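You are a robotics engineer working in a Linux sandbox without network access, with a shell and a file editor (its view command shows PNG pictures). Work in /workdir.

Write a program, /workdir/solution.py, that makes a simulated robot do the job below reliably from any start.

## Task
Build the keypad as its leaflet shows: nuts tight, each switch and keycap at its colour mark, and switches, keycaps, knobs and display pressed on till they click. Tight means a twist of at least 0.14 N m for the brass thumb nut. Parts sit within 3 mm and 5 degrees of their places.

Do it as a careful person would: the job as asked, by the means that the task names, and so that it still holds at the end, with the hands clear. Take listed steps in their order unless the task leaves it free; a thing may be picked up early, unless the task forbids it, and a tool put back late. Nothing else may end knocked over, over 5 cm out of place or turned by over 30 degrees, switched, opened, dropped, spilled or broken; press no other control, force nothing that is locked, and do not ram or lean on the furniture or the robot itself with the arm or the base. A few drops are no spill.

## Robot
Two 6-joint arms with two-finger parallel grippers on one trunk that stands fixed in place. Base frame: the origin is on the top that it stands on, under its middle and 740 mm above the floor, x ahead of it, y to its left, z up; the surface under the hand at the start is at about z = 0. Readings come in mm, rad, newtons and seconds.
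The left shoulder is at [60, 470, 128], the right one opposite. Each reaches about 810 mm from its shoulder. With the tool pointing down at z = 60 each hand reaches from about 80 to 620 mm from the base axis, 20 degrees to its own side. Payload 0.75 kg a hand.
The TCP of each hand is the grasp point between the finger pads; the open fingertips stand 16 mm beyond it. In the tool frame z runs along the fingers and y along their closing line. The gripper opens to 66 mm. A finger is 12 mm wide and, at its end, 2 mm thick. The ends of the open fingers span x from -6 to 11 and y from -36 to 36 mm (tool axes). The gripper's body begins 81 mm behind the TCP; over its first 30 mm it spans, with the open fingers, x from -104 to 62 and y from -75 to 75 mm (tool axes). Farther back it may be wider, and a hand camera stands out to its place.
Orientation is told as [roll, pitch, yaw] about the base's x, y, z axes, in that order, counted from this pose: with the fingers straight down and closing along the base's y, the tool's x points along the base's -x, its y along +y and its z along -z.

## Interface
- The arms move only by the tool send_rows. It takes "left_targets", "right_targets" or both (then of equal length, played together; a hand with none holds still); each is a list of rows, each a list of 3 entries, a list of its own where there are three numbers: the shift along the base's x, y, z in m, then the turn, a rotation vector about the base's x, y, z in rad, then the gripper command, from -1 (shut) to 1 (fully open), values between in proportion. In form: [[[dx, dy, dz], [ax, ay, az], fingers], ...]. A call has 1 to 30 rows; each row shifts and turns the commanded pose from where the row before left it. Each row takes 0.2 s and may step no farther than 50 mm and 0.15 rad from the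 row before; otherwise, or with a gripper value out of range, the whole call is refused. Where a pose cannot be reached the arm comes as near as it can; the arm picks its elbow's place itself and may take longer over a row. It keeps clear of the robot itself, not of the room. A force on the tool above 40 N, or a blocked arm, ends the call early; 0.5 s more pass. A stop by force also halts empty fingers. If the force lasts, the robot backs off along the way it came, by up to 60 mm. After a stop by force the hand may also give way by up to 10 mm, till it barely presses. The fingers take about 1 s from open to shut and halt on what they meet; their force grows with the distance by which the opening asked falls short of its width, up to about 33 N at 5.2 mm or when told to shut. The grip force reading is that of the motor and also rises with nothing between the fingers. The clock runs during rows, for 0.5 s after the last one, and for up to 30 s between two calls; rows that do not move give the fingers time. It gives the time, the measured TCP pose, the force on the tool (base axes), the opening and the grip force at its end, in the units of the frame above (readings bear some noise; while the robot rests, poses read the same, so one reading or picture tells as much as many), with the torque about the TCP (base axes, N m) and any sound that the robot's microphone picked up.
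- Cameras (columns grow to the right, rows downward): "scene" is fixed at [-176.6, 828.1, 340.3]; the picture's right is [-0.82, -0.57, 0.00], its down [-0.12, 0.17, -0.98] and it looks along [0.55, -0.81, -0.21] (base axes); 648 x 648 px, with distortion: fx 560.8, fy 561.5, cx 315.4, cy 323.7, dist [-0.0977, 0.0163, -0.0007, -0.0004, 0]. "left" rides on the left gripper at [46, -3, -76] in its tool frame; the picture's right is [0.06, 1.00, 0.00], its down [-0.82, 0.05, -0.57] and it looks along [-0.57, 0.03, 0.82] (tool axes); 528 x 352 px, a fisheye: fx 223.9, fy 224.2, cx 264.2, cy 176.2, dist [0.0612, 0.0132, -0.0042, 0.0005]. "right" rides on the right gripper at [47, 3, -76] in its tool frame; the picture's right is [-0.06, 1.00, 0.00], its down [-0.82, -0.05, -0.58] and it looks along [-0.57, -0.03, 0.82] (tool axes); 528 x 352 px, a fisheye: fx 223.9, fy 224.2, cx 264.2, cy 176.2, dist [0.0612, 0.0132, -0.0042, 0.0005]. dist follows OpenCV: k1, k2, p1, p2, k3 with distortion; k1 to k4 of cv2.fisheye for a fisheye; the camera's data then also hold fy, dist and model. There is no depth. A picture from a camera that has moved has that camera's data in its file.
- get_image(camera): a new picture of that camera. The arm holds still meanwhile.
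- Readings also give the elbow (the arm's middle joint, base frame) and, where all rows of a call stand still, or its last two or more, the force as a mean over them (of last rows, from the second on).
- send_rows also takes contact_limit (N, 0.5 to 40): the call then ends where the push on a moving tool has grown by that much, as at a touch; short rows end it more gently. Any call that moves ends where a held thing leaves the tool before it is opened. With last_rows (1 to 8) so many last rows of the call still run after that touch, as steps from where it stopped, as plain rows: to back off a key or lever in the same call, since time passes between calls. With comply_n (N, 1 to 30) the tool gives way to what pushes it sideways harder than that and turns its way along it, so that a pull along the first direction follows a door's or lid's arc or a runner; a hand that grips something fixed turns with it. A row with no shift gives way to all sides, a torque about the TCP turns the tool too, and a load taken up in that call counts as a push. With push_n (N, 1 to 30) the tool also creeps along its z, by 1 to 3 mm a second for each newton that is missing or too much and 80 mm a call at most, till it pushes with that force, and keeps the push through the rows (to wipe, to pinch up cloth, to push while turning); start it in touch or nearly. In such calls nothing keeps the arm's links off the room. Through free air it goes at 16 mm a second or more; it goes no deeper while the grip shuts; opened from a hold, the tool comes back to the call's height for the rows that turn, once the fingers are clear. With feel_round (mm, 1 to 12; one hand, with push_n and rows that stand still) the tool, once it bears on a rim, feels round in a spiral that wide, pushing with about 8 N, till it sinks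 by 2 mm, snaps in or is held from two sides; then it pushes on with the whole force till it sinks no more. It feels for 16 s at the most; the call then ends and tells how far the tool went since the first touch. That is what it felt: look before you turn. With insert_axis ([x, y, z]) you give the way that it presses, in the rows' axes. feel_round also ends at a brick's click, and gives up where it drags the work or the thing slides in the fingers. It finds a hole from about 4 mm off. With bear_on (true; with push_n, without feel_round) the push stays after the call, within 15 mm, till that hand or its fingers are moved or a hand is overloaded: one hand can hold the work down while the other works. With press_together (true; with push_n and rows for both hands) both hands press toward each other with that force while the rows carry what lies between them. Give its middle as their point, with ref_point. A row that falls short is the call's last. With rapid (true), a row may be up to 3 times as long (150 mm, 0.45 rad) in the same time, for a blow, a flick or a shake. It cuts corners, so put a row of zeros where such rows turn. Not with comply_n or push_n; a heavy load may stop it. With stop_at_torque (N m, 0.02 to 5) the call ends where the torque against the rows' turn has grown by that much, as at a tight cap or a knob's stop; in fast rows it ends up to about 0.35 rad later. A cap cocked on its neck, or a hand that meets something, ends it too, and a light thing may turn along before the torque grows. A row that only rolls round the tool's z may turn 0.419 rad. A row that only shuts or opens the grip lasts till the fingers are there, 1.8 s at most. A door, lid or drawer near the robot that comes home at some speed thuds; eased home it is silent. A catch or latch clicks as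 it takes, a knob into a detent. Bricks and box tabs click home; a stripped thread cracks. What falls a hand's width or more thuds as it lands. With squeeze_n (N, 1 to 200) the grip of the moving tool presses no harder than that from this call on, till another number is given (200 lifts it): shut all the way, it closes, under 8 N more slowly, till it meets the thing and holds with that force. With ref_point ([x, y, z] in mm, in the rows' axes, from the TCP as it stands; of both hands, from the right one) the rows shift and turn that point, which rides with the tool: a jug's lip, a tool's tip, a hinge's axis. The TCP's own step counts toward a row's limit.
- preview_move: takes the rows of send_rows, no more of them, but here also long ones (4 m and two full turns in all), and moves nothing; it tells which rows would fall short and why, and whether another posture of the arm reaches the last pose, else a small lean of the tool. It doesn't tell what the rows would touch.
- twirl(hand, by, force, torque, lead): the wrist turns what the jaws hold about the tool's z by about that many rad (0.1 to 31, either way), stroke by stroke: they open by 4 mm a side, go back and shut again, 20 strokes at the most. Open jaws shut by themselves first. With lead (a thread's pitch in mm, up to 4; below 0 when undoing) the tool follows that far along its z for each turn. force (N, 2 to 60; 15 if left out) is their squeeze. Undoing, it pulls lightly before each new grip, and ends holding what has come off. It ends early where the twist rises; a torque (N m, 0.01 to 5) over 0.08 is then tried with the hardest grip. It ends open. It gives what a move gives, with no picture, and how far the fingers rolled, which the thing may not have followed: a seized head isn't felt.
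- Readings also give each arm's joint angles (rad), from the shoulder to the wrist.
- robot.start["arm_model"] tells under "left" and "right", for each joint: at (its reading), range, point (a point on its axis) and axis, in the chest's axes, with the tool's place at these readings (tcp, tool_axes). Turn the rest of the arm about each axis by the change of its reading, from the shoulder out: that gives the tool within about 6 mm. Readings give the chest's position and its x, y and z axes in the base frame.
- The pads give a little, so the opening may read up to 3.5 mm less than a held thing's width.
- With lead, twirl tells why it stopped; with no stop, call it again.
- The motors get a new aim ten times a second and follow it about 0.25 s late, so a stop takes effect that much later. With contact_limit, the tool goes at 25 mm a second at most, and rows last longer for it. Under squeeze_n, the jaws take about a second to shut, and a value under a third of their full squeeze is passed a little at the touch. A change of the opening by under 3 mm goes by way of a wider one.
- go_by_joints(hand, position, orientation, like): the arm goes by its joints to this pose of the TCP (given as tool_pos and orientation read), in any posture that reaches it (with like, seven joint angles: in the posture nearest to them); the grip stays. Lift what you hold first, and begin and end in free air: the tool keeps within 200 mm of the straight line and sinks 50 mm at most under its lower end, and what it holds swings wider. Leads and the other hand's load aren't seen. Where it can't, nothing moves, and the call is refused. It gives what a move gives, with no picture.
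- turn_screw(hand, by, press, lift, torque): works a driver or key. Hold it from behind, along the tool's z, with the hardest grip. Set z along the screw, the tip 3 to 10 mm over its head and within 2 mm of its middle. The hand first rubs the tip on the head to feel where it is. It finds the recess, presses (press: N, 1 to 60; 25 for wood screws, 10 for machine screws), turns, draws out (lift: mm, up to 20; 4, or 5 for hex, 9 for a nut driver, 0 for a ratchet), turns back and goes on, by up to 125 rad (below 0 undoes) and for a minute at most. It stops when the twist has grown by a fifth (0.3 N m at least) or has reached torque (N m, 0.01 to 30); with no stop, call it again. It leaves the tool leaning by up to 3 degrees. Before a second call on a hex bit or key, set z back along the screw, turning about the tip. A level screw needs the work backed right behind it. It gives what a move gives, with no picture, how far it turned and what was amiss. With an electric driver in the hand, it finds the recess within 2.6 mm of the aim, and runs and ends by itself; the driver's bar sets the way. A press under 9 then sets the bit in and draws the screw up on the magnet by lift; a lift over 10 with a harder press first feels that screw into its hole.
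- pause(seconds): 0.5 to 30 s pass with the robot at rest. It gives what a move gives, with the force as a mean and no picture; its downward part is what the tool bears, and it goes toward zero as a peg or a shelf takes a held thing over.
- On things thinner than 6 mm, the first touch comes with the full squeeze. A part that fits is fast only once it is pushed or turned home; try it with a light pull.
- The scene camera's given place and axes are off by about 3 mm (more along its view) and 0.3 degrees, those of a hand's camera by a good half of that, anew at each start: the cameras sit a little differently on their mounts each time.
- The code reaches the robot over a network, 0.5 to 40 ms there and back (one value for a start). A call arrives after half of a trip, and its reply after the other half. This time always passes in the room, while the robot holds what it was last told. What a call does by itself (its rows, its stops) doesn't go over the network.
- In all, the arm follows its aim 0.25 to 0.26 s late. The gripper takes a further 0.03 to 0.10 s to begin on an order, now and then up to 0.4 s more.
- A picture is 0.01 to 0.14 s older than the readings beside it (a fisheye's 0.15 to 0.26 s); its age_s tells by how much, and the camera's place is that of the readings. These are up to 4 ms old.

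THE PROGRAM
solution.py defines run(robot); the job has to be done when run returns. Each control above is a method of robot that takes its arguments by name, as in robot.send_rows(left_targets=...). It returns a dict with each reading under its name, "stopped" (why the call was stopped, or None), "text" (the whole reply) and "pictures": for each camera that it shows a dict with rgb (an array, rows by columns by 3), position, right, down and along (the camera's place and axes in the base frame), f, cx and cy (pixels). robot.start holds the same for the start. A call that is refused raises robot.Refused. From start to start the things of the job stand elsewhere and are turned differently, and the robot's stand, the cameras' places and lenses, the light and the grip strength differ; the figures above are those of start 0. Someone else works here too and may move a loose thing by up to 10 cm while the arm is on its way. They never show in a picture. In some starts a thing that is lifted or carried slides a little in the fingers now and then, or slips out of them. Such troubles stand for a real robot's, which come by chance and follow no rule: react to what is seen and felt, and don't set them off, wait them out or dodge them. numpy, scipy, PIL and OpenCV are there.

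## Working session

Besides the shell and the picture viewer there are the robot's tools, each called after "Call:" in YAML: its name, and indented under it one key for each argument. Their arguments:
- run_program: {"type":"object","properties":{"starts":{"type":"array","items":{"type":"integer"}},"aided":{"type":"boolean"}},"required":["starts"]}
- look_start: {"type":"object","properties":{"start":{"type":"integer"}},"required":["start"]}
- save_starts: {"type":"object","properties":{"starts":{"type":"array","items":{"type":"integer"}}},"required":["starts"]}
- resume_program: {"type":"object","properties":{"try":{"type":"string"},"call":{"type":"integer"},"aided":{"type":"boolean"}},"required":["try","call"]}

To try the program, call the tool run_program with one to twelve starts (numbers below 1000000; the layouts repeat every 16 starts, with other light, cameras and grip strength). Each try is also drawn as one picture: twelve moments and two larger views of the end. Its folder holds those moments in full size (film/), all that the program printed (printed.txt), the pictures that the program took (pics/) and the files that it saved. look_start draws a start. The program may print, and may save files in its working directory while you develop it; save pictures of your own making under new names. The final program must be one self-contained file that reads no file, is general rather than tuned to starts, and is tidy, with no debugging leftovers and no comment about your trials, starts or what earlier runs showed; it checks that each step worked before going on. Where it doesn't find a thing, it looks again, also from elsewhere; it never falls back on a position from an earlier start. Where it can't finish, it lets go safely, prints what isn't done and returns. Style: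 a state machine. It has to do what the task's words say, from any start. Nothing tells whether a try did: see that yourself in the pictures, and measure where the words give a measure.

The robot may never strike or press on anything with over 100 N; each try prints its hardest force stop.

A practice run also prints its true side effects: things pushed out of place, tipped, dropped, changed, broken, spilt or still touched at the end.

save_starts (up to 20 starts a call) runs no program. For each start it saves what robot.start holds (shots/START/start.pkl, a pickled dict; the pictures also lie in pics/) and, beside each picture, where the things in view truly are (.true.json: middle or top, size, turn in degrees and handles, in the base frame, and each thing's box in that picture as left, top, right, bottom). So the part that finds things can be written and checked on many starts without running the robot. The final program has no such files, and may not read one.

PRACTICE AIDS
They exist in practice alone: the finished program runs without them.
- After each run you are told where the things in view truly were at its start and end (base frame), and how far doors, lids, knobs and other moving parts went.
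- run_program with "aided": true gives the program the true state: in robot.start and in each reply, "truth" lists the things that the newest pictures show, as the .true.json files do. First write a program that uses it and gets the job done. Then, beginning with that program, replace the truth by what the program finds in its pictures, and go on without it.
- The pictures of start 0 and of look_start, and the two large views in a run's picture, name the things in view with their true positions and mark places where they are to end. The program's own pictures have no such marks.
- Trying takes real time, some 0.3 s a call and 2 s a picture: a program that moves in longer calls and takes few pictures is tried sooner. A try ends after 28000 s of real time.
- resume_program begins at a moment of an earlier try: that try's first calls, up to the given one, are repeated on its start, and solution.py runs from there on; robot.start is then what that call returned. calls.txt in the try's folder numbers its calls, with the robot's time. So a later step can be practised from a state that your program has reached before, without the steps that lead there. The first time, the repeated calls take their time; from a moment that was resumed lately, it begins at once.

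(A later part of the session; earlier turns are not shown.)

```bash
cd /workdir; cat src/p_job.py
```

```text
# ---------------------------------------------------------------- the job

MOST_FAILURES = 14
OVER_KEYS = 56.0        # a height in the case's frame at which a part passes safely over all that is on it
GOOD_SHARE = 0.35       # of a large part's outline that a picture has to bear out
BOARD_FLOORS = (17, 4, 29)      # about how high a loose board lies: on the rack, on the bench, on the studs
SMALL_PARTS_REGION = np.array([(10, -580), (515, 110)])
BOARDS_REGION = np.array([(60, -120), (540, 450)])


class Step:
    """One board or small part that goes onto the case, or, without a place there, only out of its way."""

    def __init__(self, part, at=None, under=None, near=None):
        self.part, self.under, self.failures = part, under, 0
        self.near = near        # where to fetch it from, if that matters
        self.mounted = False    # whether it has been let go on its seat
        self.snapped = False    # whether it has been heard to snap in
        self.twists = []        # what a nut has borne in each stroke
        self.board = part if isinstance(part, Board) else None
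        if self.board:
            self.name, self.seat = part.name, pose(part.seat)
        else:
            self.kind, self.name = part[0], f"{part[1]} {part[0]}"
            self.shape, self.fitting = SHAPES[self.kind], FITTINGS[self.kind]
            self.seat = None if at is None else pose((*at, self.fitting.home))


def leaflet_steps():
    steps = []
    for board in BOARDS:
        steps.append(Step(board, under=steps[-1] if steps else None))
    plate = steps[-1]
    steps += [Step(("nut", "brass"), (x, STUD_Y), plate) for x in STUD_X]
    switches = [Step(("switch", colour), (KEY_X[colour], STUD_Y), plate) for colour in COLOURS]
    steps += switches + [Step(("cap", switch.part[1]), switch.seat[:2, 3], switch) for switch in switches]
    steps.append(Step(("display", "purple"), apply(pose(CIRCUIT.seat), HEADER.mean(axis=0))[:2], plate))
    return steps + [Step(("knob", "grey"), CIRCUIT.seat[:2] + at, plate) for at in ENCODERS]


class Job:
    """The state machine. Each state is a method that returns the next state."""

    def __init__(self, robot):
        self.robot = robot
        self.left, self.right = Arm(robot, "left"), Arm(robot, "right")
        self.arm = self.left            # the arm at work; all poses are as this arm sees them
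        self.to_do, self.done, self.left_undone = leaflet_steps(), [], []
        self.mat = self.case = self.case_goal = self.drag = None
        self.case_moves = 0
        self.case_seen = 0.0            # when a picture last bore out both the sides and the ends of the case
        self.overview = None            # a picture of the case from before a board in the hand hides it
        self.surveyed = False
        self.boards, self.homes = {}, {}    # where each loose board was last seen, and where it can be put back
        self.edge_grip = None           # the tool's pose in the frame of the board at hand, were it held by its edges
        self.doubted = []               # the steps that have been checked since a part popped out
        self.sightings = []
        self.target = None              # the sighting being fetched, with its pictures and its pose
        self.grip = self.held = None    # the grip in use, and the pose of the held part in the tool's frame

    def run(self):
        state = self.survey
        while state:
            try:
                state = state()
            except Exception as trouble:
                log('TROUBLE',trouble,'' if isinstance(trouble,Trouble) else __import__('traceback').format_exc())  #dbg
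                print(f"trouble in {state.__name__}: {trouble}")
                if state == self.finish or not self.to_do:
                    break
                self.step.failures += 1
                state = self.finish if self.step.failures > 2 * MOST_FAILURES else self.recover
        missing = [step.name for step in self.left_undone + self.to_do]
        missing += ["a part that popped out and did not click again"] * (self.right.clicks() < len(self.pressed()))
        print("not done: " + ", ".join(missing) if missing else "the keypad is built")

    @property
    def step(self):
        return self.to_do[0]

    # ------------------------------------------------------------ what lies where

    def pressed(self):
        """The steps done whose parts hold by a click."""
        return [step for step in self.done if not step.board and step.fitting.force]

    def holding(self):
        """Whether the fingers' opening fits the grip in use; an indirect grip may have the part by its corners."""
        return self.arm.holds(self.grip.width, 2 if self.grip.direct else 9)

    def check_holding(self):
        if not self.holding():
            raise Trouble(f"the {self.step.name} is no longer in the hand")

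    def keypad(self, *more):
        """The case with all that is on it by now, and with what these further steps add."""
        steps = self.done + list(more)
        blocks = [block(apply(step.seat, square(*step.shape.size)), step.fitting.home) for step in steps if not step.board]
        return stack([step.board for step in steps if step.board], blocks)

    def obstacles(self, but=None):
        """Boxes around the mat, the keypad and the loose small parts."""
        along = self.mat[1] - self.mat[0]
        boxes = [(level(self.mat[0], np.arctan2(along[1], along[0])), [(0, 0, -20), (np.linalg.norm(along), 840, MAT_TOP)])]
        boxes += [(self.case, corners) for corners in self.keypad().blocks + [block(square(*CASE.size), -20)]]
        boxes += [(self.case, block(circle(6, STUD_TOP, (x, STUD_Y)), 0)) for x in STUD_X]
        for sighting in self.sightings:
            score, part = sighting.best()
            if sighting is not but and score > 0.75:
                boxes.append((sighting.fits[part][1], block(square(*SHAPES[part[0]].size + 2), -10)))
            elif sighting is not but and sighting.clearness > 0.25:
                boxes.append((pose(sighting.at), block(square(22, 22, 8), -20)))
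        return boxes

    def free_spot(self, near):
        """A bare place on the mat, close to a point."""
        boards = [footprint(CASE, self.case)] + [footprint(board, frame) for board, frame in self.boards.items()]

        def cost(spot):
            room = [np.linalg.norm((spot - sighting.at)[:2]) - 12 for sighting in self.sightings]
            room += [-inside(corners, spot) for corners in boards]
            room += [inside(self.mat, spot), 540 - reach_of("right", spot)]
            return shortfall(np.array(room) / 42) + np.linalg.norm((spot - near)[:2]) / 600

        return min(ground_grid((210, -370), (440, 10), MAT_TOP, 12.0).reshape(-1, 3), key=cost)

    def look_past(self, view):
        """A copy of the picture without the pixels of the thing in the hand."""
        view = copy(view)
        if self.held is not None:
            corners = self.step.board.rim if self.step.board else self.step.shape.corners
            view.blank(apply(view.tool @ self.held, corners))
        return view

    def search(self, board, last_seen, floors):
        """Looks for a large part where it was last seen, then all over the arm's side. Returns its pose."""
        self.arm.gap = self.arm.gap if self.held is not None else FULL_OPENING
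        for all_over in (False, True):
            views = [self.look_past(view) for view in look_from(self.arm, SURVEYS[self.arm.side] * all_over)]
            at = (locate(views, board, floors, BENCH)[0] if all_over else last_seen)[:3, 3]
            views = []
            for _ in range(4):
                views.append(self.look_past(look_at(self.arm, at, 105, views)))
                frame, shares = locate(views, board, floors, at[:2] + [[-170], [170]])
                if min(shares) > GOOD_SHARE and len(views) > 1:
                    return frame
                if shares[0] > GOOD_SHARE:
                    at = (at + frame[:3, 3]) / 2
                elif len(views) > 1:
                    break
        raise Trouble(f"the {board.name} is not to be seen")

    def find_case(self):
        self.case = self.search(self.keypad(), self.case, [MAT_TOP + CASE_FEET])
        self.case_seen = self.arm.reply["time"]

    def sees_case(self, views):
        """Updates the case's pose if these pictures bear it out. Its ends, which may glare, need not show every time."""
        keypad, now = self.keypad(), self.arm.reply["time"]
        rounds = [(4, NEAR, True), (4, WIDE, True)] + [(1.5, NEAR, False)] * (now < self.case_seen + 90)
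        for lengthwise, reaches, with_ends in rounds:
            frame, (sides, ends) = follow_outlines(views, keypad, level(self.case[:3, 3], yaw_of(self.case)),
                                                   (lengthwise, 4, 3, 0.006, 0.006, 0.03), reaches)
            counts = follow_outlines.last  #dbg
            newest = follow_outlines(views[-1:], keypad, frame, (1, 1, 1, 0.003, 0.003, 0.005), (3, 2))[1][0]
            log('  case #%d'%views[-1].n,ps(frame),'by',(inverse(self.case)@frame)[:3,3].round(1),'%.2f %.2f'%(sides,ends),*counts,'newest %.2f'%newest)  #dbg
            shown = ends > GOOD_SHARE * (0.6 if sides > 0.6 else 1)
            if sides > GOOD_SHARE and newest > 0.6 * GOOD_SHARE and (shown or not with_ends):
                self.case, self.case_seen = frame, now if with_ends else self.case_seen
                return True
        return False

    def measure_case(self, views):
        if not self.sees_case(views):
            self.arm.rise(30)
            self.find_case()
            raise Trouble("the case was not where it had been")

    def use(self, arm):
        if arm is not self.arm:
            park(self.arm)
            self.arm = arm
            self.find_case()

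    def sight(self, views, region):
        """Renews the sightings in a region as far as these pictures show it, the wanted part on the keypad included."""
        self.sightings = [old for old in self.sightings if np.any(old.at[:2] < region[0])
                          or np.any(old.at[:2] > region[1]) or not clear_views(views, old.at, 1)]
        self.sightings += find_sightings(views, footprint(CASE, self.case), region)
        if self.done and not self.step.board:
            twins = [step.seat[:3, 3] for step in self.done if step.part == self.step.part]
            twins += [CIRCUIT.seat + (*at, 0) for at in ENCODERS if self.step.kind != "knob"]
            self.sightings += find_strays(views, self.case, self.step.part, apply(self.case, np.reshape(twins, (-1, 3))))

    def look_along_keypad(self):
        views = []
        for x in (-75, -75, 0, 0, 75, 75):
            views.append(look_at(self.arm, apply(self.case, (x, 0, 20)), 55, views[-1:], self.obstacles()))
        return views

    def look_around(self, at):
        views = []
        for _ in range(3):
            views.append(look_at(self.arm, at, 100, views))
        self.sight(views, np.clip(at[:2] + [[-130], [130]], *SMALL_PARTS_REGION))

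    def seen_on_seat(self, view):
        """Whether the part shows on its seat, in this picture or else in one from elsewhere."""
        step, views = self.step, [view]
        while True:
            self.measure_case(views[-1:])
            seat = self.case @ step.seat
            score, frame = Matcher(views[-1], apply(seat, step.shape.middle), step.shape, 6).match(seat)
            log('  on seat %.2f'%score,(inverse(seat)@frame)[:2,3].round(1),paint_of(patches_of(views[-1:],step.kind,frame),step.kind,frame))  #dbg
            bare = likeness(views[-1:], "switch", self.case @ step.under.seat) if step.kind == "cap" else 0
            seen = score > max(SHOWN[step.kind], bare) and np.linalg.norm(step_to(seat, frame)[:2]) < 4
            if seen or len(views) > 1:
                return seen
            views.append(look_at(self.arm, seat[:3, 3], 55, views, self.obstacles()))

    # ------------------------------------------------------------ states: the course of the job

    def survey(self):
        """Calibrates both arms and notes where the boards, the mat, the case and the small parts lie."""
        self.arm = self.left
        views = calibrate(self.left)
        self.boards = {board: locate(views, board, BOARD_FLOORS[:2], BOARDS_REGION)[0] for board in BOARDS}
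        self.arm = self.right
        views = calibrate(self.right)
        self.mat = find_mat(views)
        self.case, shares = locate(views, CASE, [MAT_TOP + CASE_FEET], BENCH)
        if min(shares) < GOOD_SHARE:
            self.find_case()
        self.sight(views, SMALL_PARTS_REGION)
        align(self.right, views, touch_mat(self.right, [self.free_spot(near) for near in TOUCH_PLACES]))
        self.mat, self.surveyed = find_mat(views), True
        if min(shares) > GOOD_SHARE:
            self.case = follow_outlines(views, CASE, self.case, (8, 8, 10, 0.01, 0.01, 0.05), WIDE)[0]
        log('  case after touches',ps(self.case))  #dbg
        return self.choose_step

    def choose_step(self):
        while self.to_do and (self.step.failures > MOST_FAILURES or self.step.under in self.left_undone):
            self.left_undone.append(self.to_do.pop(0))
        if not (self.to_do and self.step.mounted):
            self.doubt_a_part()
        if not self.to_do:
            return self.finish
        if not self.surveyed:
            return self.survey
        if self.step.seat is not None and self.plan_case():
            return self.clear_way
        self.use(self.left if self.step.board else self.right)
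        if self.step.mounted:
            return self.check_board if self.step.board else self.check_part
        return self.find_board if self.step.board else self.find_part

    def doubt_a_part(self):
        """If a part has popped out, puts the nearest of those that have not been checked since back on the list."""
        if self.right.clicks() >= len(self.pressed()):
            self.doubted = []
            return
        hand = inverse(self.case) @ self.right.true_pose()
        on_top = [step for step in self.pressed() if all(other.under is not step for other in self.done)]
        on_top.sort(key=lambda step: np.linalg.norm(step_to(hand, step.seat)[:2]))
        # The first one, the likeliest by far, gets a second try.
        unchecked = [step for step in on_top if step not in self.doubted[1:]]
        if unchecked:
            self.doubted.append(unchecked[0])
            self.redo(unchecked[0])

    def redo(self, step):
        step.twists = []
        self.done.remove(step)
        self.to_do.insert(0, step)

    def plan_case(self):
        """Whether the case has to be moved; if so, sets its goal and the next drag toward it."""
        for_boards = self.step.board is not None
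        now = awkwardness(self.case, for_boards, self.mat)
        margin = 0.9 if self.case_goal is None and (self.done or self.case_moves) else 0.3
        if now > margin and self.case_goal is None:
            self.case_goal = place_for_case(
< truncated lines 286-559 >
...rip.tool
            if arm.can_go(pose(-2.5 * outward_at(arm.side, tool)) @ tool):
                tried.append(tool)
                return grip
        raise Trouble(f"there is no way to take hold of the {self.step.name}")

    def pick_part(self):
        arm, step, sighting = self.arm, self.step, self.target
        frame = sighting.fits[step.part][1]
        upright, lowest = tilt_of(frame) < 0.16, step.shape.lowest(frame)
        frame = level(frame[:3, 3], yaw_of(frame)) if upright else frame
        # On the bench, the floor tells the height better than the pictures do.
        lift = MAT_TOP * (inside(self.mat, sighting.at) + lowest > 0.5) - step.shape.lowest(frame)
        if not sighting.floor and (upright or abs(lift) < 5):
            frame = raised(frame, lift)
        grip = self.choose_grip(grips(arm.side, step.kind, frame, self.obstacles(but=sighting)))
        log('  grip cost %.2f'%grip.cost,'direct',grip.direct,'gap',grip.gap,ps(grip.part@grip.tool@hand_down((0,0,0))))  #dbg
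        self.grip, arm.gap, frame = grip, grip.gap, grip.part
        arm.arrive(raised(frame @ grip.tool, 35))
        lean, standing = 0.1 * (not upright), upright and not sighting.floor
        spreads = (3, 3, 3 * (not standing), lean, lean, max(lean, 0.15 * bool(step.shape.period)))
        clear = apply(frame, step.shape.corners)[:, 2].max() + 3 - apply(frame @ grip.tool, finger_points(20))[:, 2].min()
        for height in (clear, 4):
            sighting.views = ([] if standing else sighting.views) + [arm.look()]
            frame = fit_shape(patches_of(sighting.views, step.kind, frame), step.part, frame, spreads, (3, 2, 1, 0, 0))
            score = likeness(sighting.views[-1:], step.kind, frame)
            log('  pre #%d'%sighting.views[-1].n,ps(frame),'%.2f'%score)  #dbg
            if score < 0.3:
                raise Trouble(f"the {step.name} has moved")
            arm.land(raised(frame @ grip.tool, height), 1.2 if height > 4 else 0.8)
        arm.sink_to((frame @ grip.tool)[2, 3])
        arm.set_gap(0)
        if not self.holding():
            arm.set_gap(grip.gap)
            raise Trouble(f"the fingers missed the {step.name}")
        # The pads centre and square the part; they leave its place and its lean along their faces as it was.
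        off = step_to(inverse(grip.tool), inverse(arm.true_pose()) @ frame)
        self.held = nudged(inverse(grip.tool), off * (1, 0, 1, 0, 1, 0))
        log('  shut',arm.reading('opening'),'off',off.round(2))  #dbg
        self.sightings = [other for other in self.sightings if np.linalg.norm((other.at - sighting.at)[:2]) > 12]
        arm.shift(35 * UP, pace=12)
        self.check_holding()
        return self.check_hold if grip.direct and step.seat is not None else self.set_part_down

    def measure_part(self):
        """Updates the pose of the part in the hand. One picture tells little of its depth and lean."""
        arm, step = self.arm, self.step
        self.check_holding()
        view = arm.look().in_tool()
        patches = patches_of([view], step.kind, self.held)
        frame = fit_shape(patches, step.part, self.held, (4, 0.5, 4, 0.01, 0.15, 0.01), (4, 3, 2, 1, 0, 0, 0))
        loose = frame  #dbg
        if abs(step_to(self.held, frame)[4]) < 0.2:
            before, after = (apply(entry, step.shape.middle) - view.camera[:3, 3] for entry in (self.held, frame))
            across_sight = np.linalg.norm(np.cross(unit(before), after))
            slid = abs(after[2] - before[2]) > (2.5 if across_sight > 1.5 else 4.5)
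            shift = after * (1 if slid else before[2] / after[2]) - before
            frame = fit_shape(patches, step.part, pose(shift) @ self.held, (2, 0.5, 2 * slid, 0, 0, 0), (1, 0, 0))
        log('  hold #%d'%view.n,'loose',(step_to(self.held,loose)*[1,1,1,57,57,57]).round(1),'%.2f'%likeness([view],step.kind,loose),'taken',step_to(self.held,frame)[:3].round(1),'%.2f'%likeness([view],step.kind,frame),'at',frame[:3,3].round(1))  #dbg
        gain = likeness([view], step.kind, frame) - likeness([view], step.kind, self.held)
        log('    gain %.2f'%gain)  #dbg
        if gain > 0.03 or gain > -0.02 and np.linalg.norm(step_to(self.held, frame)[:3]) < 1.2:
            self.held = frame

    def set_part_down(self):
        """Stands the part on a bare place, as upright as it goes, to take it anew from there."""
        arm, step = self.arm, self.step
        spot = self.free_spot(np.array([300, -230, 0]))
        goal = setting_down(arm.side, step.kind, self.held, spot, self.obstacles())
        arm.arrive(raised(goal, 35))
        self.measure_part()
        goal = setting_down(arm.side, step.kind, self.held, spot, self.obstacles())
        log('  set down',ps(goal@self.held),'tool',ps(goal@hand_down((0,0,0))))  #dbg
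        arm.arrive(raised(goal, 20), over=0)
        arm.land(raised(goal, 10), 2.0)
        arm.feel_down(18)
        frame = arm.true_pose() @ self.held
        arm.set_gap(arm.reading("opening") + LETTING_GO)
        self.held = None
        self.sightings.append(Sighting(apply(frame, step.shape.middle), 0.5, {step.part: (0.76, frame)}, disturbed=True))
        step.failures += 1
        arm.rise(45)
        return self.choose_step

    # ------------------------------------------------------------ states: mounting a small part

    def at_seat(self, tool, height):
        """This tool pose, given in the part's frame, with the part this high over its seat and either way round."""
        # The camera sees the case best when it looks from the middle toward the nearer end.
        seat, side = self.step.seat, self.arm.side
        tools = [self.case @ seat @ level((0, 0, 0), np.pi * (seat[0, 3] < 0) + turn) @ tool for turn in (0, np.pi)]
        return raised(tools[strain(side, tools[0]) > strain(side, tools[1]) + 0.4], height)

    def mounting_pose(self, height):
        """The tool pose that has the held part this high over where it first meets its seat."""
        return self.at_seat(inverse(self.held), self.step.fitting.entry - self.step.fitting.home + height)

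    def check_hold(self):
        """Measures the part in the fingers against the bare mat beside the keypad."""
        tool = self.mounting_pose(20)
        tool[:2, 3] = self.free_spot(tool[:3, 3])[:2]
        self.arm.go(tool)
        self.measure_part()
        off = step_to(inverse(self.grip.tool), self.held)
        if abs(off[0]) > 4 or not -3 < off[2] < 3.5 or abs(off[4]) > 0.1:
            return self.set_part_down
        return self.align_part

    def align_part(self):
        """Looks at the seat and brings the part close over it."""
        arm = self.arm
        arm.arrive(self.mounting_pose(OVER_KEYS - self.step.fitting.entry) @ pose((-30, 0, 0)))
        overview = self.look_past(arm.look())
        self.measure_case([overview])
        arm.land(self.mounting_pose(12), attempts=1)
        self.measure_case([overview, self.look_past(arm.look())])
        for _ in range(2):
            miss = arm.land(self.mounting_pose(8), 0.55, attempts=5)
            log('  hover miss',(step_to(arm.true_pose(), self.mounting_pose(8))*[1,1,1,57,57,57]).round(1))  #dbg
            if np.linalg.norm(miss[:2]) < 0.7 and abs(miss[2]) < 3:
                break
        self.check_holding()
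        return self.start_nut if self.step.kind == "nut" else self.press_part

    def above_seat(self):
        return (inverse(self.case @ self.step.seat) @ self.arm.true_pose() @ self.held)[:3, 3]

    def clicks_due(self):
        """The count of clicks once this part and all before it are home."""
        return max(self.arm.clicks(), len(self.pressed())) + 1

    def let_go(self, width, easy):
        """Opens the fingers while they still press; easing off first would wrench the part sideways."""
        v = VARIANT(self.step); log('    variant',v)  #dbg
        if v: self.arm.move(line(self.arm.aim, nudged(self.arm.aim, v*step_to(self.arm.aim, easy)), 8.0))  #dbg
        self.arm.set_gap(width + LETTING_GO)
        self.held, self.step.mounted = None, True
        self.arm.rise(60)

    def press_part(self):
        """Presses the part on until it clicks; where it bears on a rim, the hand feels round for the way in."""
        arm, step = self.arm, self.step
        snaps, found = arm.snaps, step.fitting.found - step.fitting.home
        easy = arm.press(step.fitting.force, self.above_seat()[2] + 6, self.clicks_due(), self.above_seat()[2] - found)
        log('  pressed',arm.snaps-snaps,self.above_seat().round(1))  #dbg
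        if arm.snaps == snaps and self.above_seat()[2] > found and self.holding():
            arm.move(line(arm.aim, easy, 8.0))
            arm.feel_round(step.fitting.force)
            easy = arm.aim  #dbg
            log('  felt round',arm.snaps-snaps,self.above_seat().round(1))  #dbg
        step.snapped, (*aside, height) = arm.snaps > snaps, self.above_seat()
        sunk = -2.5 < height < found and np.hypot(*aside) < 2.5 and step.kind != "cap" and self.holding()
        if not step.snapped and not sunk:
            raise Trouble(f"the {step.name} did not go in")
        self.let_go(self.grip.width, easy)
        return self.step_done if step.snapped else self.check_part

    def reach_around(self, room):
        """Centres the fingers, open by this much more than its width, around the part on its seat."""
        arm, around = self.arm, self.at_seat(direct_grip(self.step.kind), 0.5)
        arm.gap = self.step.shape.size[0] + room
        arm.arrive(raised(around, 30))
        arm.land(raised(around, 4), 0.7)
        arm.sink_to(around[2, 3])

    def press_again(self):
        """Takes hold of a part on its seat that has not clicked or may have popped out, and presses it home."""
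        arm, step = self.arm, self.step
        width, snaps, clicks, due = step.shape.size[0], arm.snaps, arm.clicks(), self.clicks_due()
        self.reach_around(14)
        arm.set_gap(0)
        log('  regrip',arm.reading('opening'),arm.clicks()-due)  #dbg
        easy = arm.aim  #dbg
        if not arm.holds(width, 3):
            arm.set_gap(width + LETTING_GO)
            arm.rise(45)
            return self.take_back
        easy = arm.press(step.fitting.force + 2, 8, due)
        log('  pressed again',arm.clicks()-due)  #dbg
        if arm.clicks() < due:
            loaded = arm.aim
            z=arm.read_pose()[2,3]  #dbg
            arm.draw_up(1.5, step=3)
            log('  drawn up %.1f'%(arm.read_pose()[2,3]-z),arm.clicks()-due)  #dbg
            arm.move(line(arm.aim, loaded, 2.0) + [loaded] * 3)
            log('  down again %.1f'%(arm.read_pose()[2,3]-z),arm.clicks()-due)  #dbg
        step.snapped |= arm.snaps > snaps
        self.let_go(width, easy)
        if arm.clicks() < clicks:
            raise Trouble(f"the {step.name} popped out")
        return self.step_done if step.snapped else self.take_back

    def take_back(self):
        """The part is not home, so it counts as a loose part that lies on the keypad."""
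        step = self.step
        frame, step.mounted, step.snapped, step.twists = self.case @ step.seat, False, False, []
        self.sightings.append(Sighting(apply(frame, step.shape.middle), 0.5, {step.part: (0.76, frame)}, True, frame[2, 3]))
        raise Trouble(f"the {step.name} is not home")

    def check_part(self):
        """Looks whether the part that was let go is on its seat."""
        self.arm.gap = 40
        self.arm.go(self.at_seat(grip_pose((0, 0, 0)) @ pose((-15, 0, 0)), 48))
        if not self.seen_on_seat(self.arm.look()):
            return self.take_back
        if self.step.kind == "nut":
            return self.take_nut_anew
        return self.step_done if self.arm.clicks() > len(self.pressed()) else self.press_again

    # ------------------------------------------------------------ states: the nuts

    def start_nut(self):
        """Sets the nut onto the stud and loosens the grip."""
        arm = self.arm
        if not arm.feel_down(13):
            raise Trouble("the nut did not meet the stud")
        log('  on stud',self.above_seat().round(1))  #dbg
        if np.linalg.norm(self.above_seat()[:2]) > 1.3 and self.step.failures < 4:
            raise Trouble("the nut came down beside the stud's middle")
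        self.held, self.step.mounted = None, True
        arm.set_gap(0, 15)
        return self.run_nut_down

    def regrip_nut(self, squeeze):
        """Opens the fingers, rolls back, and shuts them again around the stud. Returns whether they hold the nut."""
        arm = self.arm
        arm.set_gap(28)
        between_tips = apply(arm.true_pose(), TIPS - (NUT_OFF_MIDDLE, 0, 0))
        off = apply(self.case @ self.step.seat, 5.5 * UP) - between_tips
        arm.shift(np.clip(0.4 * off, -2, 2))
        arm.roll_to(-2.2)
        arm.set_gap(0, squeeze)
        log('    regrip off',off.round(1),'op',arm.reading('opening'))  #dbg
        return arm.holds(self.step.shape.size[0])

    def leave_nut(self):
        self.arm.set_gap(self.step.shape.size[0] + LETTING_GO)
        self.arm.rise(45)

    def run_nut_down(self):
        """Turns the nut with a light grip until it goes hard."""
        for _ in range(14):
            if self.arm.roll_to(2.5, stop_at_torque=0.1) or not self.regrip_nut(15):
                break
        self.leave_nut()
        return self.check_part

    def take_nut_anew(self):
        self.reach_around(12)
        return self.tighten_nut

    def twist_nut(self, idle):
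        """One short stroke. Returns the highest twist that the nut has borne, beyond the wrist's idle twist."""
        twists = []
        while len(twists) < 5 and self.arm.sure_of_aim and max(twists, default=0) < TIGHT + 0.05:
            self.arm.roll(0.2, 0.1)
            twists.append(self.arm.twist() - idle)
        log('    twists',np.round(twists,2),'idle %.2f'%idle)  #dbg
        return max(twists, default=0)

    def tighten_nut(self):
        """Turns the nut with the hardest grip until it has twice borne more than the twist asked for."""
        arm, step, idle = self.arm, self.step, []
        for _ in range(3):
            arm.roll(0.1)
            idle.append(arm.twist())
        for stroke in range(6):
            if not arm.sure_of_aim or not self.regrip_nut(200):
                break
            step.twists.append(self.twist_nut(np.mean(idle)))
            if sorted([0] + step.twists)[-2] > TIGHT + (0.03 if len(step.twists) < 6 else 0.01):
                self.leave_nut()
                return self.step_done
            if stroke and max(step.twists[-2:]) < 0.06 and step.failures < MOST_FAILURES and self.regrip_nut(15):
                step.failures, step.twists = step.failures + 1, []
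                return self.run_nut_down
        bare_stud = stroke == 0 and arm.reading("opening") < 8
        self.leave_nut()
        if bare_stud:
            return self.take_back
        raise Trouble("the nut is not tight yet")


def run(robot):
    Job(robot).run()
```

```bash
cd /workdir; sed -n 283,562p src/p_job.py
```

```text
        margin = 0.9 if self.case_goal is None and (self.done or self.case_moves) else 0.3
        if now > margin and self.case_goal is None:
            self.case_goal = place_for_case(
                self.case, for_boards, self.mat, [point for board, frame in self.boards.items() for point in apply(frame, board.rim)],
                [sighting.at for sighting in self.sightings if sighting.best()[0] > 0.75])
        self.drag = None
        if now > margin and now > awkwardness(self.case_goal, for_boards, self.mat) + margin and self.case_moves < 14:
            top = max([CASE.size[2]] + [step.board.seat[2] + step.board.size[2] for step in self.done if step.board])
            self.drag = next_drag(self.case, self.case_goal, self.mat, top, self.obstacles(), self.arm.side)
        log('  awkward %.2f'%now,'goal',None if self.case_goal is None else (ps(self.case_goal),'%.2f'%awkwardness(self.case_goal,for_boards,self.mat)),self.drag and (self.drag.side,self.drag.end,ps(self.drag.way[-1])))  #dbg
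        self.case_goal = self.case_goal if self.drag else None
        return self.drag is not None

    def clear_way(self):
        """Has a small part set aside if it lies where the case is to go."""
        self.case_moves += 1
        for sighting in self.sightings:
            score, part = sighting.best()
            if score > 0.75 and self.case_moves < 8 and in_the_way(self.drag.way, self.case_goal, sighting.at)[0]:
                self.to_do.insert(0, Step(part, near=sighting.at))
                return self.choose_step
        return self.move_case

    def step_done(self):
        log('DONE',self.step.name,'failures',self.step.failures)  #dbg
        self.done.append(self.to_do.pop(0))
        return self.choose_step

    def recover(self):
        """Lifts the hand clear, and goes on with or without the part in it."""
        if self.held is None and self.arm.gap == 0:
            self.arm.set_gap(max(self.arm.reading("opening") + LETTING_GO, STUD_GAP))
        self.arm.rise(50)
        if self.held is None:
            return self.choose_step
        if not self.holding():
            return self.lose_part
        if self.step.board:
            return self.put_board_back
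        take_anew = self.step.failures % 3 == 0 or self.step.seat is None or not self.grip.direct
        return self.set_part_down if take_anew else self.check_hold

    def lose_part(self):
        """The part has left the fingers; it is looked for where it may have fallen."""
        at = apply(self.arm.true_pose(), self.held[:3, 3])
        print(f"the {self.step.name} slipped out of the fingers")
        self.held = None
        self.arm.set_gap(FULL_OPENING)
        if self.step.board:
            self.boards[self.step.board] = pose(np.r_[at[:2], RACK_TOP])
        else:
            self.look_around(at * (1, 1, 0) + 15 * UP)
            if beside_case(self.case, at)[0] < 5:
                floor = self.case[2, 3] + STRAY_FLOOR
                self.sightings.append(Sighting(np.r_[at[:2], floor + 7], 0.6, {}, floor=floor))
        return self.choose_step

    def finish(self):
        if self.held is not None:
            self.put_board_back() if self.step.board else self.set_part_down()
        self.arm.rise(30)
        park(self.arm)

    # ------------------------------------------------------------ states: the case and the boards

    def move_case(self):
        """Leads one end of the case toward where both arms reach it, by the stud or by the nut on it."""
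        self.use(self.left if self.drag.side == "left" else self.right)
        arm, end, grip = self.arm, self.drag.end, self.drag.grip
        arm.gap = FULL_OPENING
        arm.arrive(raised(self.case @ grip, 50))
        if not self.sees_case([arm.look()]):
            self.find_case()
            arm.arrive(raised(self.case @ grip, 50))
        arm.gap = STUD_GAP
        arm.land(raised(self.case @ grip, 8), 1.5)
        arm.sink_to((self.case @ grip)[2, 3] + 1.5)
        arm.set_gap(0)
        log('  shut',arm.reading('opening'),arm.reading('finger_force'))  #dbg
        nuts = [step for step in self.done if not step.board and step.kind == "nut" and step.seat[0, 3] * end > 0]
        if arm.holds(SHAPES["nut"].size[0] if nuts else 5):
            floor = arm.true_pose()[2, 3]
            arm.draw_up(6, step=8)
            way = dragged(self.case, end, self.drag.way[-1])
            lifted = step_to(arm.to_read(way[0] @ grip), arm.aim)
            log('  lifted',lifted.round(2),'real %.1f'%(arm.true_pose()[2,3]-floor))  #dbg
            stopped = arm.follow([nudged(arm.to_read(frame @ grip), lifted) for frame in way[1:] + way[-1:]])
            for _ in range(3):
                short = step_to(arm.true_pose(), way[-1] @ grip)[:2]
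                if not stopped and np.linalg.norm(short) > 5:
                    stopped = arm.shift(np.clip(short, -20, 20), pace=6, rest=2)
            self.case = raised(arm.true_pose() @ inverse(grip), floor - arm.true_pose()[2, 3])
            log('  at end real %.1f'%(arm.true_pose()[2,3]-floor),arm.reading('contact_force'))  #dbg
            arm.sink_to(floor + 2, beyond=20)
        arm.set_gap(STUD_GAP)
        arm.rise(50)
        for step in nuts:
            self.redo(step)
        self.find_case()
        return self.choose_step

    def find_board(self):
        """Takes a close look at the case and at the board, and chooses the grip."""
        arm, board = self.arm, self.step.board
        arm.gap = FULL_OPENING
        if self.step.failures:
            self.boards[board] = self.search(board, self.boards[board], BOARD_FLOORS)
        lying, seat = self.boards[board], self.case @ self.step.seat
        if board is DAMPER and np.sin(yaw_of(lying)) > 0:
            lying = lying @ level((0, 0, 0), np.pi)
        tool = min(board_grips(), key=lambda grip: strain(arm.side, lying @ grip) + strain(arm.side, seat @ grip)
                   + reach_of(arm.side, (seat @ grip)[:3, 3]) / 500)
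        # A board that has come to lie on the case hides it; it goes back to its place first.
        on_case = beside_case(self.case, apply(lying, board.rim)).min() < 3 and board in self.homes
        if not on_case:
            arm.go(board_view(seat, tool))
            self.overview = arm.look()
            self.measure_case([self.overview])
        arm.arrive(board_view(lying, tool))
        view = arm.look()
        lying, shares = follow_outlines([view], board, lying, (6, 6, 4, 0.1, 0.02, 0.05), WIDE[1:])
        log('  board #%d'%view.n,ps(lying),shares.round(2),*follow_outlines.last)  #dbg
        if min(shares) < 0.7 * GOOD_SHARE:
            raise Trouble(f"the {board.name} is not where it had been")
        if not on_case:
            self.homes.setdefault(board, lying)
        self.edge_grip, self.grip = tool, Grip(0, lying, tool, board.size[1], board.size[1] + 14, not on_case)
        # Inside the case's rim there is no room for a finger beside the circuit board.
        if board is CIRCUIT:
            self.grip = Grip(0, lying, by_header(tool), 5, 18, not on_case)
        return self.pick_board

    def pick_board(self):
        arm, grip = self.arm, self.grip
        tool = grip.part @ grip.tool
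        arm.gap = min(grip.gap, FULL_OPENING)
        arm.land(raised(tool, 10), 1.2)
        if grip.direct and grip.part[2, 3] > RACK_TOP - 5:
            arm.sink_to(tool[2, 3])
        else:
            arm.feel_down(arm.true_pose()[2, 3] - tool[2, 3] + 2, ease=0.4)
        arm.set_gap(0)
        log('  shut',arm.reading('opening'),(inverse(tool)@arm.true_pose())[:3,3].round(1))  #dbg
        if not self.holding():
            arm.set_gap(grip.gap)
            raise Trouble(f"the fingers missed the {self.step.name}")
        self.held = inverse(arm.true_pose()) @ grip.part
        arm.shift(40 * UP, pace=10)
        self.check_holding()
        return self.lay_board if grip.direct else self.put_board_back

    def put_board_back(self):
        arm, home = self.arm, self.homes[self.step.board]
        arm.arrive(raised(home @ inverse(self.held), 30), pace=30)
        arm.feel_down(34)
        arm.set_gap(self.grip.width + LETTING_GO)
        self.held, self.boards[self.step.board] = None, home
        self.step.failures += 1
        arm.rise(45)
        return self.choose_step

    def measure_board(self, view, spreads, reaches):
        """Updates the pose of the board in the hand. Returns whether the picture bears it out."""
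        self.check_holding()
        frame, shares = follow_outlines([view], self.step.board, view.tool @ self.held, spreads, reaches)
        log('  held #%d'%view.n,ps(inverse(view.tool@self.held)@frame),shares.round(2),*follow_outlines.last,'to seat',ps(inverse(self.case@self.step.seat)@frame))  #dbg
        # Seen from the header in the board's middle, its ends lie too far off.
        shown = (shares[0] if self.step.board is CIRCUIT else min(shares)) > 0.7 * GOOD_SHARE
        if shown:
            self.held = inverse(view.tool) @ frame
        return shown

    def lay_board(self):
        """Lowers the board over the studs and lets go above its seat, for it to slide down them."""
        arm, step = self.arm, self.step

        def goal(height):
            return raised(self.case @ step.seat @ inverse(self.held), height)

        arm.arrive(goal(38), pace=30)
        view = arm.look()
        if not (self.measure_board(view, (2, 2, 2, 0.03, 0.03, 0.02), NEAR)
                or self.measure_board(view, (6, 6, 6, 0.1, 0.1, 0.05), (20,) + WIDE)):
            raise Trouble(f"the {step.name} has shifted in the fingers")
        hover = STUD_TOP - step.seat[2, 3] + 5
        for _ in range(4):
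            arm.land(goal(hover), 0.6)
            view = arm.look()
            self.measure_board(view, (1, 1, 1.5, 0.01, 0.015, 0.01), NEAR)
            self.measure_case([self.overview, self.look_past(view)])
            log('  holes',self.hole_misses().round(1).tolist())  #dbg
            if np.linalg.norm(self.hole_misses()[:, :2], axis=1).max() < 1.0:
                break
        arm.sink_to(goal(2)[2, 3])
        self.measure_board(arm.look(), (2, 2, 2, 0.03, 0.05, 0.02), NEAR)
        log('  holes sunk',self.hole_misses().round(1).tolist())  #dbg
        if self.hole_misses()[:, 2].max() > -1.5:
            raise Trouble(f"the {step.name} did not go over the studs")
        arm.set_gap(self.grip.gap if step.board is CIRCUIT else self.grip.width + LETTING_GO)
        self.held, step.mounted = None, True
        arm.rise(45)
        return self.check_board

    def hole_misses(self):
        """Where the holes of the board in the hand are, each counted from the top of its stud."""
        studs = np.array([(x, STUD_Y, STUD_TOP) for x in STUD_X])
        holes = (studs - self.step.seat[:3, 3]) * (1, 1, 0)
        return apply(inverse(self.case) @ self.arm.true_pose() @ self.held, holes) - studs

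    def check_board(self):
        """Looks whether the board lies flat on its seat, judged against the case in the same picture."""
        arm, step = self.arm, self.step
        self.boards[step.board] = self.case @ step.seat
        arm.gap, step.mounted = FULL_OPENING, False
        arm.go(board_view(self.case @ step.seat, self.edge_grip), over=0)
        view, below = arm.look(), self.keypad()
        below.blocks = self.keypad(step).blocks
        case, shares = follow_outlines([view], below, self.case, (4, 4, 3, 0.006, 0.006, 0.03))
        log('  case under it',(inverse(self.case)@case)[:3,3].round(1),shares.round(2),*follow_outlines.last)  #dbg
        self.case = case if shares[0] > GOOD_SHARE else self.case
        frame, shares = follow_outlines([view], step.board, self.case @ step.seat, (3, 3, 3, 0.03, 0.03, 0.02))
        off = step_to(self.case @ step.seat, frame)
        log('  laid #%d'%view.n,ps(inverse(self.case@step.seat)@frame),shares.round(2),*follow_outlines.last)  #dbg
        if min(shares) < 0.7 * GOOD_SHARE or np.linalg.norm(off[:3] / (3, 3, 4)) > 1 or np.linalg.norm(off[3:]) > 0.045:
            raise Trouble(f"the {step.name} does not lie on its seat")
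        del self.boards[step.board]
        return self.step_done

    # ------------------------------------------------------------ states: fetching a small part

    def taken_for(self):
        return shared_out(self.sightings, [step.part for step in self.to_do + self.left_undone if step.seat is not None])

    def find_part(self):
        """Takes a close look at the likeliest sighting of the part."""
        arm, part, taken_for = self.arm, self.step.part, self.taken_for()
        arm.gap = FULL_OPENING
        ratings = {sighting: sighting.rating(part, taken_for.get(sighting)) for sighting in self.sightings}
        likely = [sighting for sighting in self.sightings if part not in sighting.ruled_out and ratings[sighting] > 0.33]
        if self.step.near is not None:
            likely = [sighting for sighting in likely if np.linalg.norm(sighting.at - self.step.near) < 25]
            if not likely:
                self.to_do.pop(0)
                return self.choose_step
        if not likely:
            self.sight(look_from(arm, SURVEYS[arm.side]) + self.look_along_keypad(), SMALL_PARTS_REGION)
            raise Trouble(f"the {self.step.name} had to be searched for anew")
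        sighting = self.target = max(likely, key=ratings.get)
        expected = sighting.best()[0] > 0.75 and not sighting.floor
        mounted = [apply(self.case @ step.seat, step.shape.middle) for step in self.done if not step.board]
        sighting.ruled_out.add(part)
        sighting.inspect(lambda earlier: look_at(arm, sighting.at, 35, earlier, self.obstacles()), part, mounted)
        log('  inspect',part,sighting.at.round(),[v.n for v in sighting.views],'K' if sighting.floor else '',{p[0][:3]+p[1][:3]:round(f[0],2) for p,f in sighting.fits.items() if p},ps(sighting.fits[part][1]) if part in sighting.fits else '')  #dbg
        if sighting.score(part) > 0.68 - 0.012 * self.step.failures:
            self.sightings += [new for new in sighting.split_off(part)
                               if all(np.linalg.norm((new.at - old.at)[:2]) > 10 for old in self.sightings)]
            # Another part may fit a little better as long as that one has been seen elsewhere.
            if sighting.score(part) >= max(sighting.score(self.taken_for().get(sighting)), sighting.best()[0] - 0.1):
                sighting.ruled_out.clear()
                self.sightings = [other for other in self.sightings if other is sighting or not other.floor]
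                return self.pick_part
        if sighting.floor:
            self.sightings.remove(sighting)
        elif expected and sighting.best()[0] < 0.68:
            self.look_around(sighting.at)
            raise Trouble(f"the {self.step.name} is not where it had been")
        return self.find_part

    def choose_grip(self, options):
        """The best grip that the arm can get to; what has been tried on this sighting counts for less."""
        arm, tried = self.arm, self.target.tried

        def cost(grip):
            return grip.cost + 0.7 * sum(np.linalg.norm(step_to(grip.part @ grip.tool, old)[3:]) < 0.15 for old in tried)

        for grip in sorted(options, key=cost)[:20]:
            tool = grip.part @ grip.tool
            if arm.can_go(pose(-2.5 * outward_at(arm.side, tool)) @ tool):
                tried.append(tool)
                return grip
```

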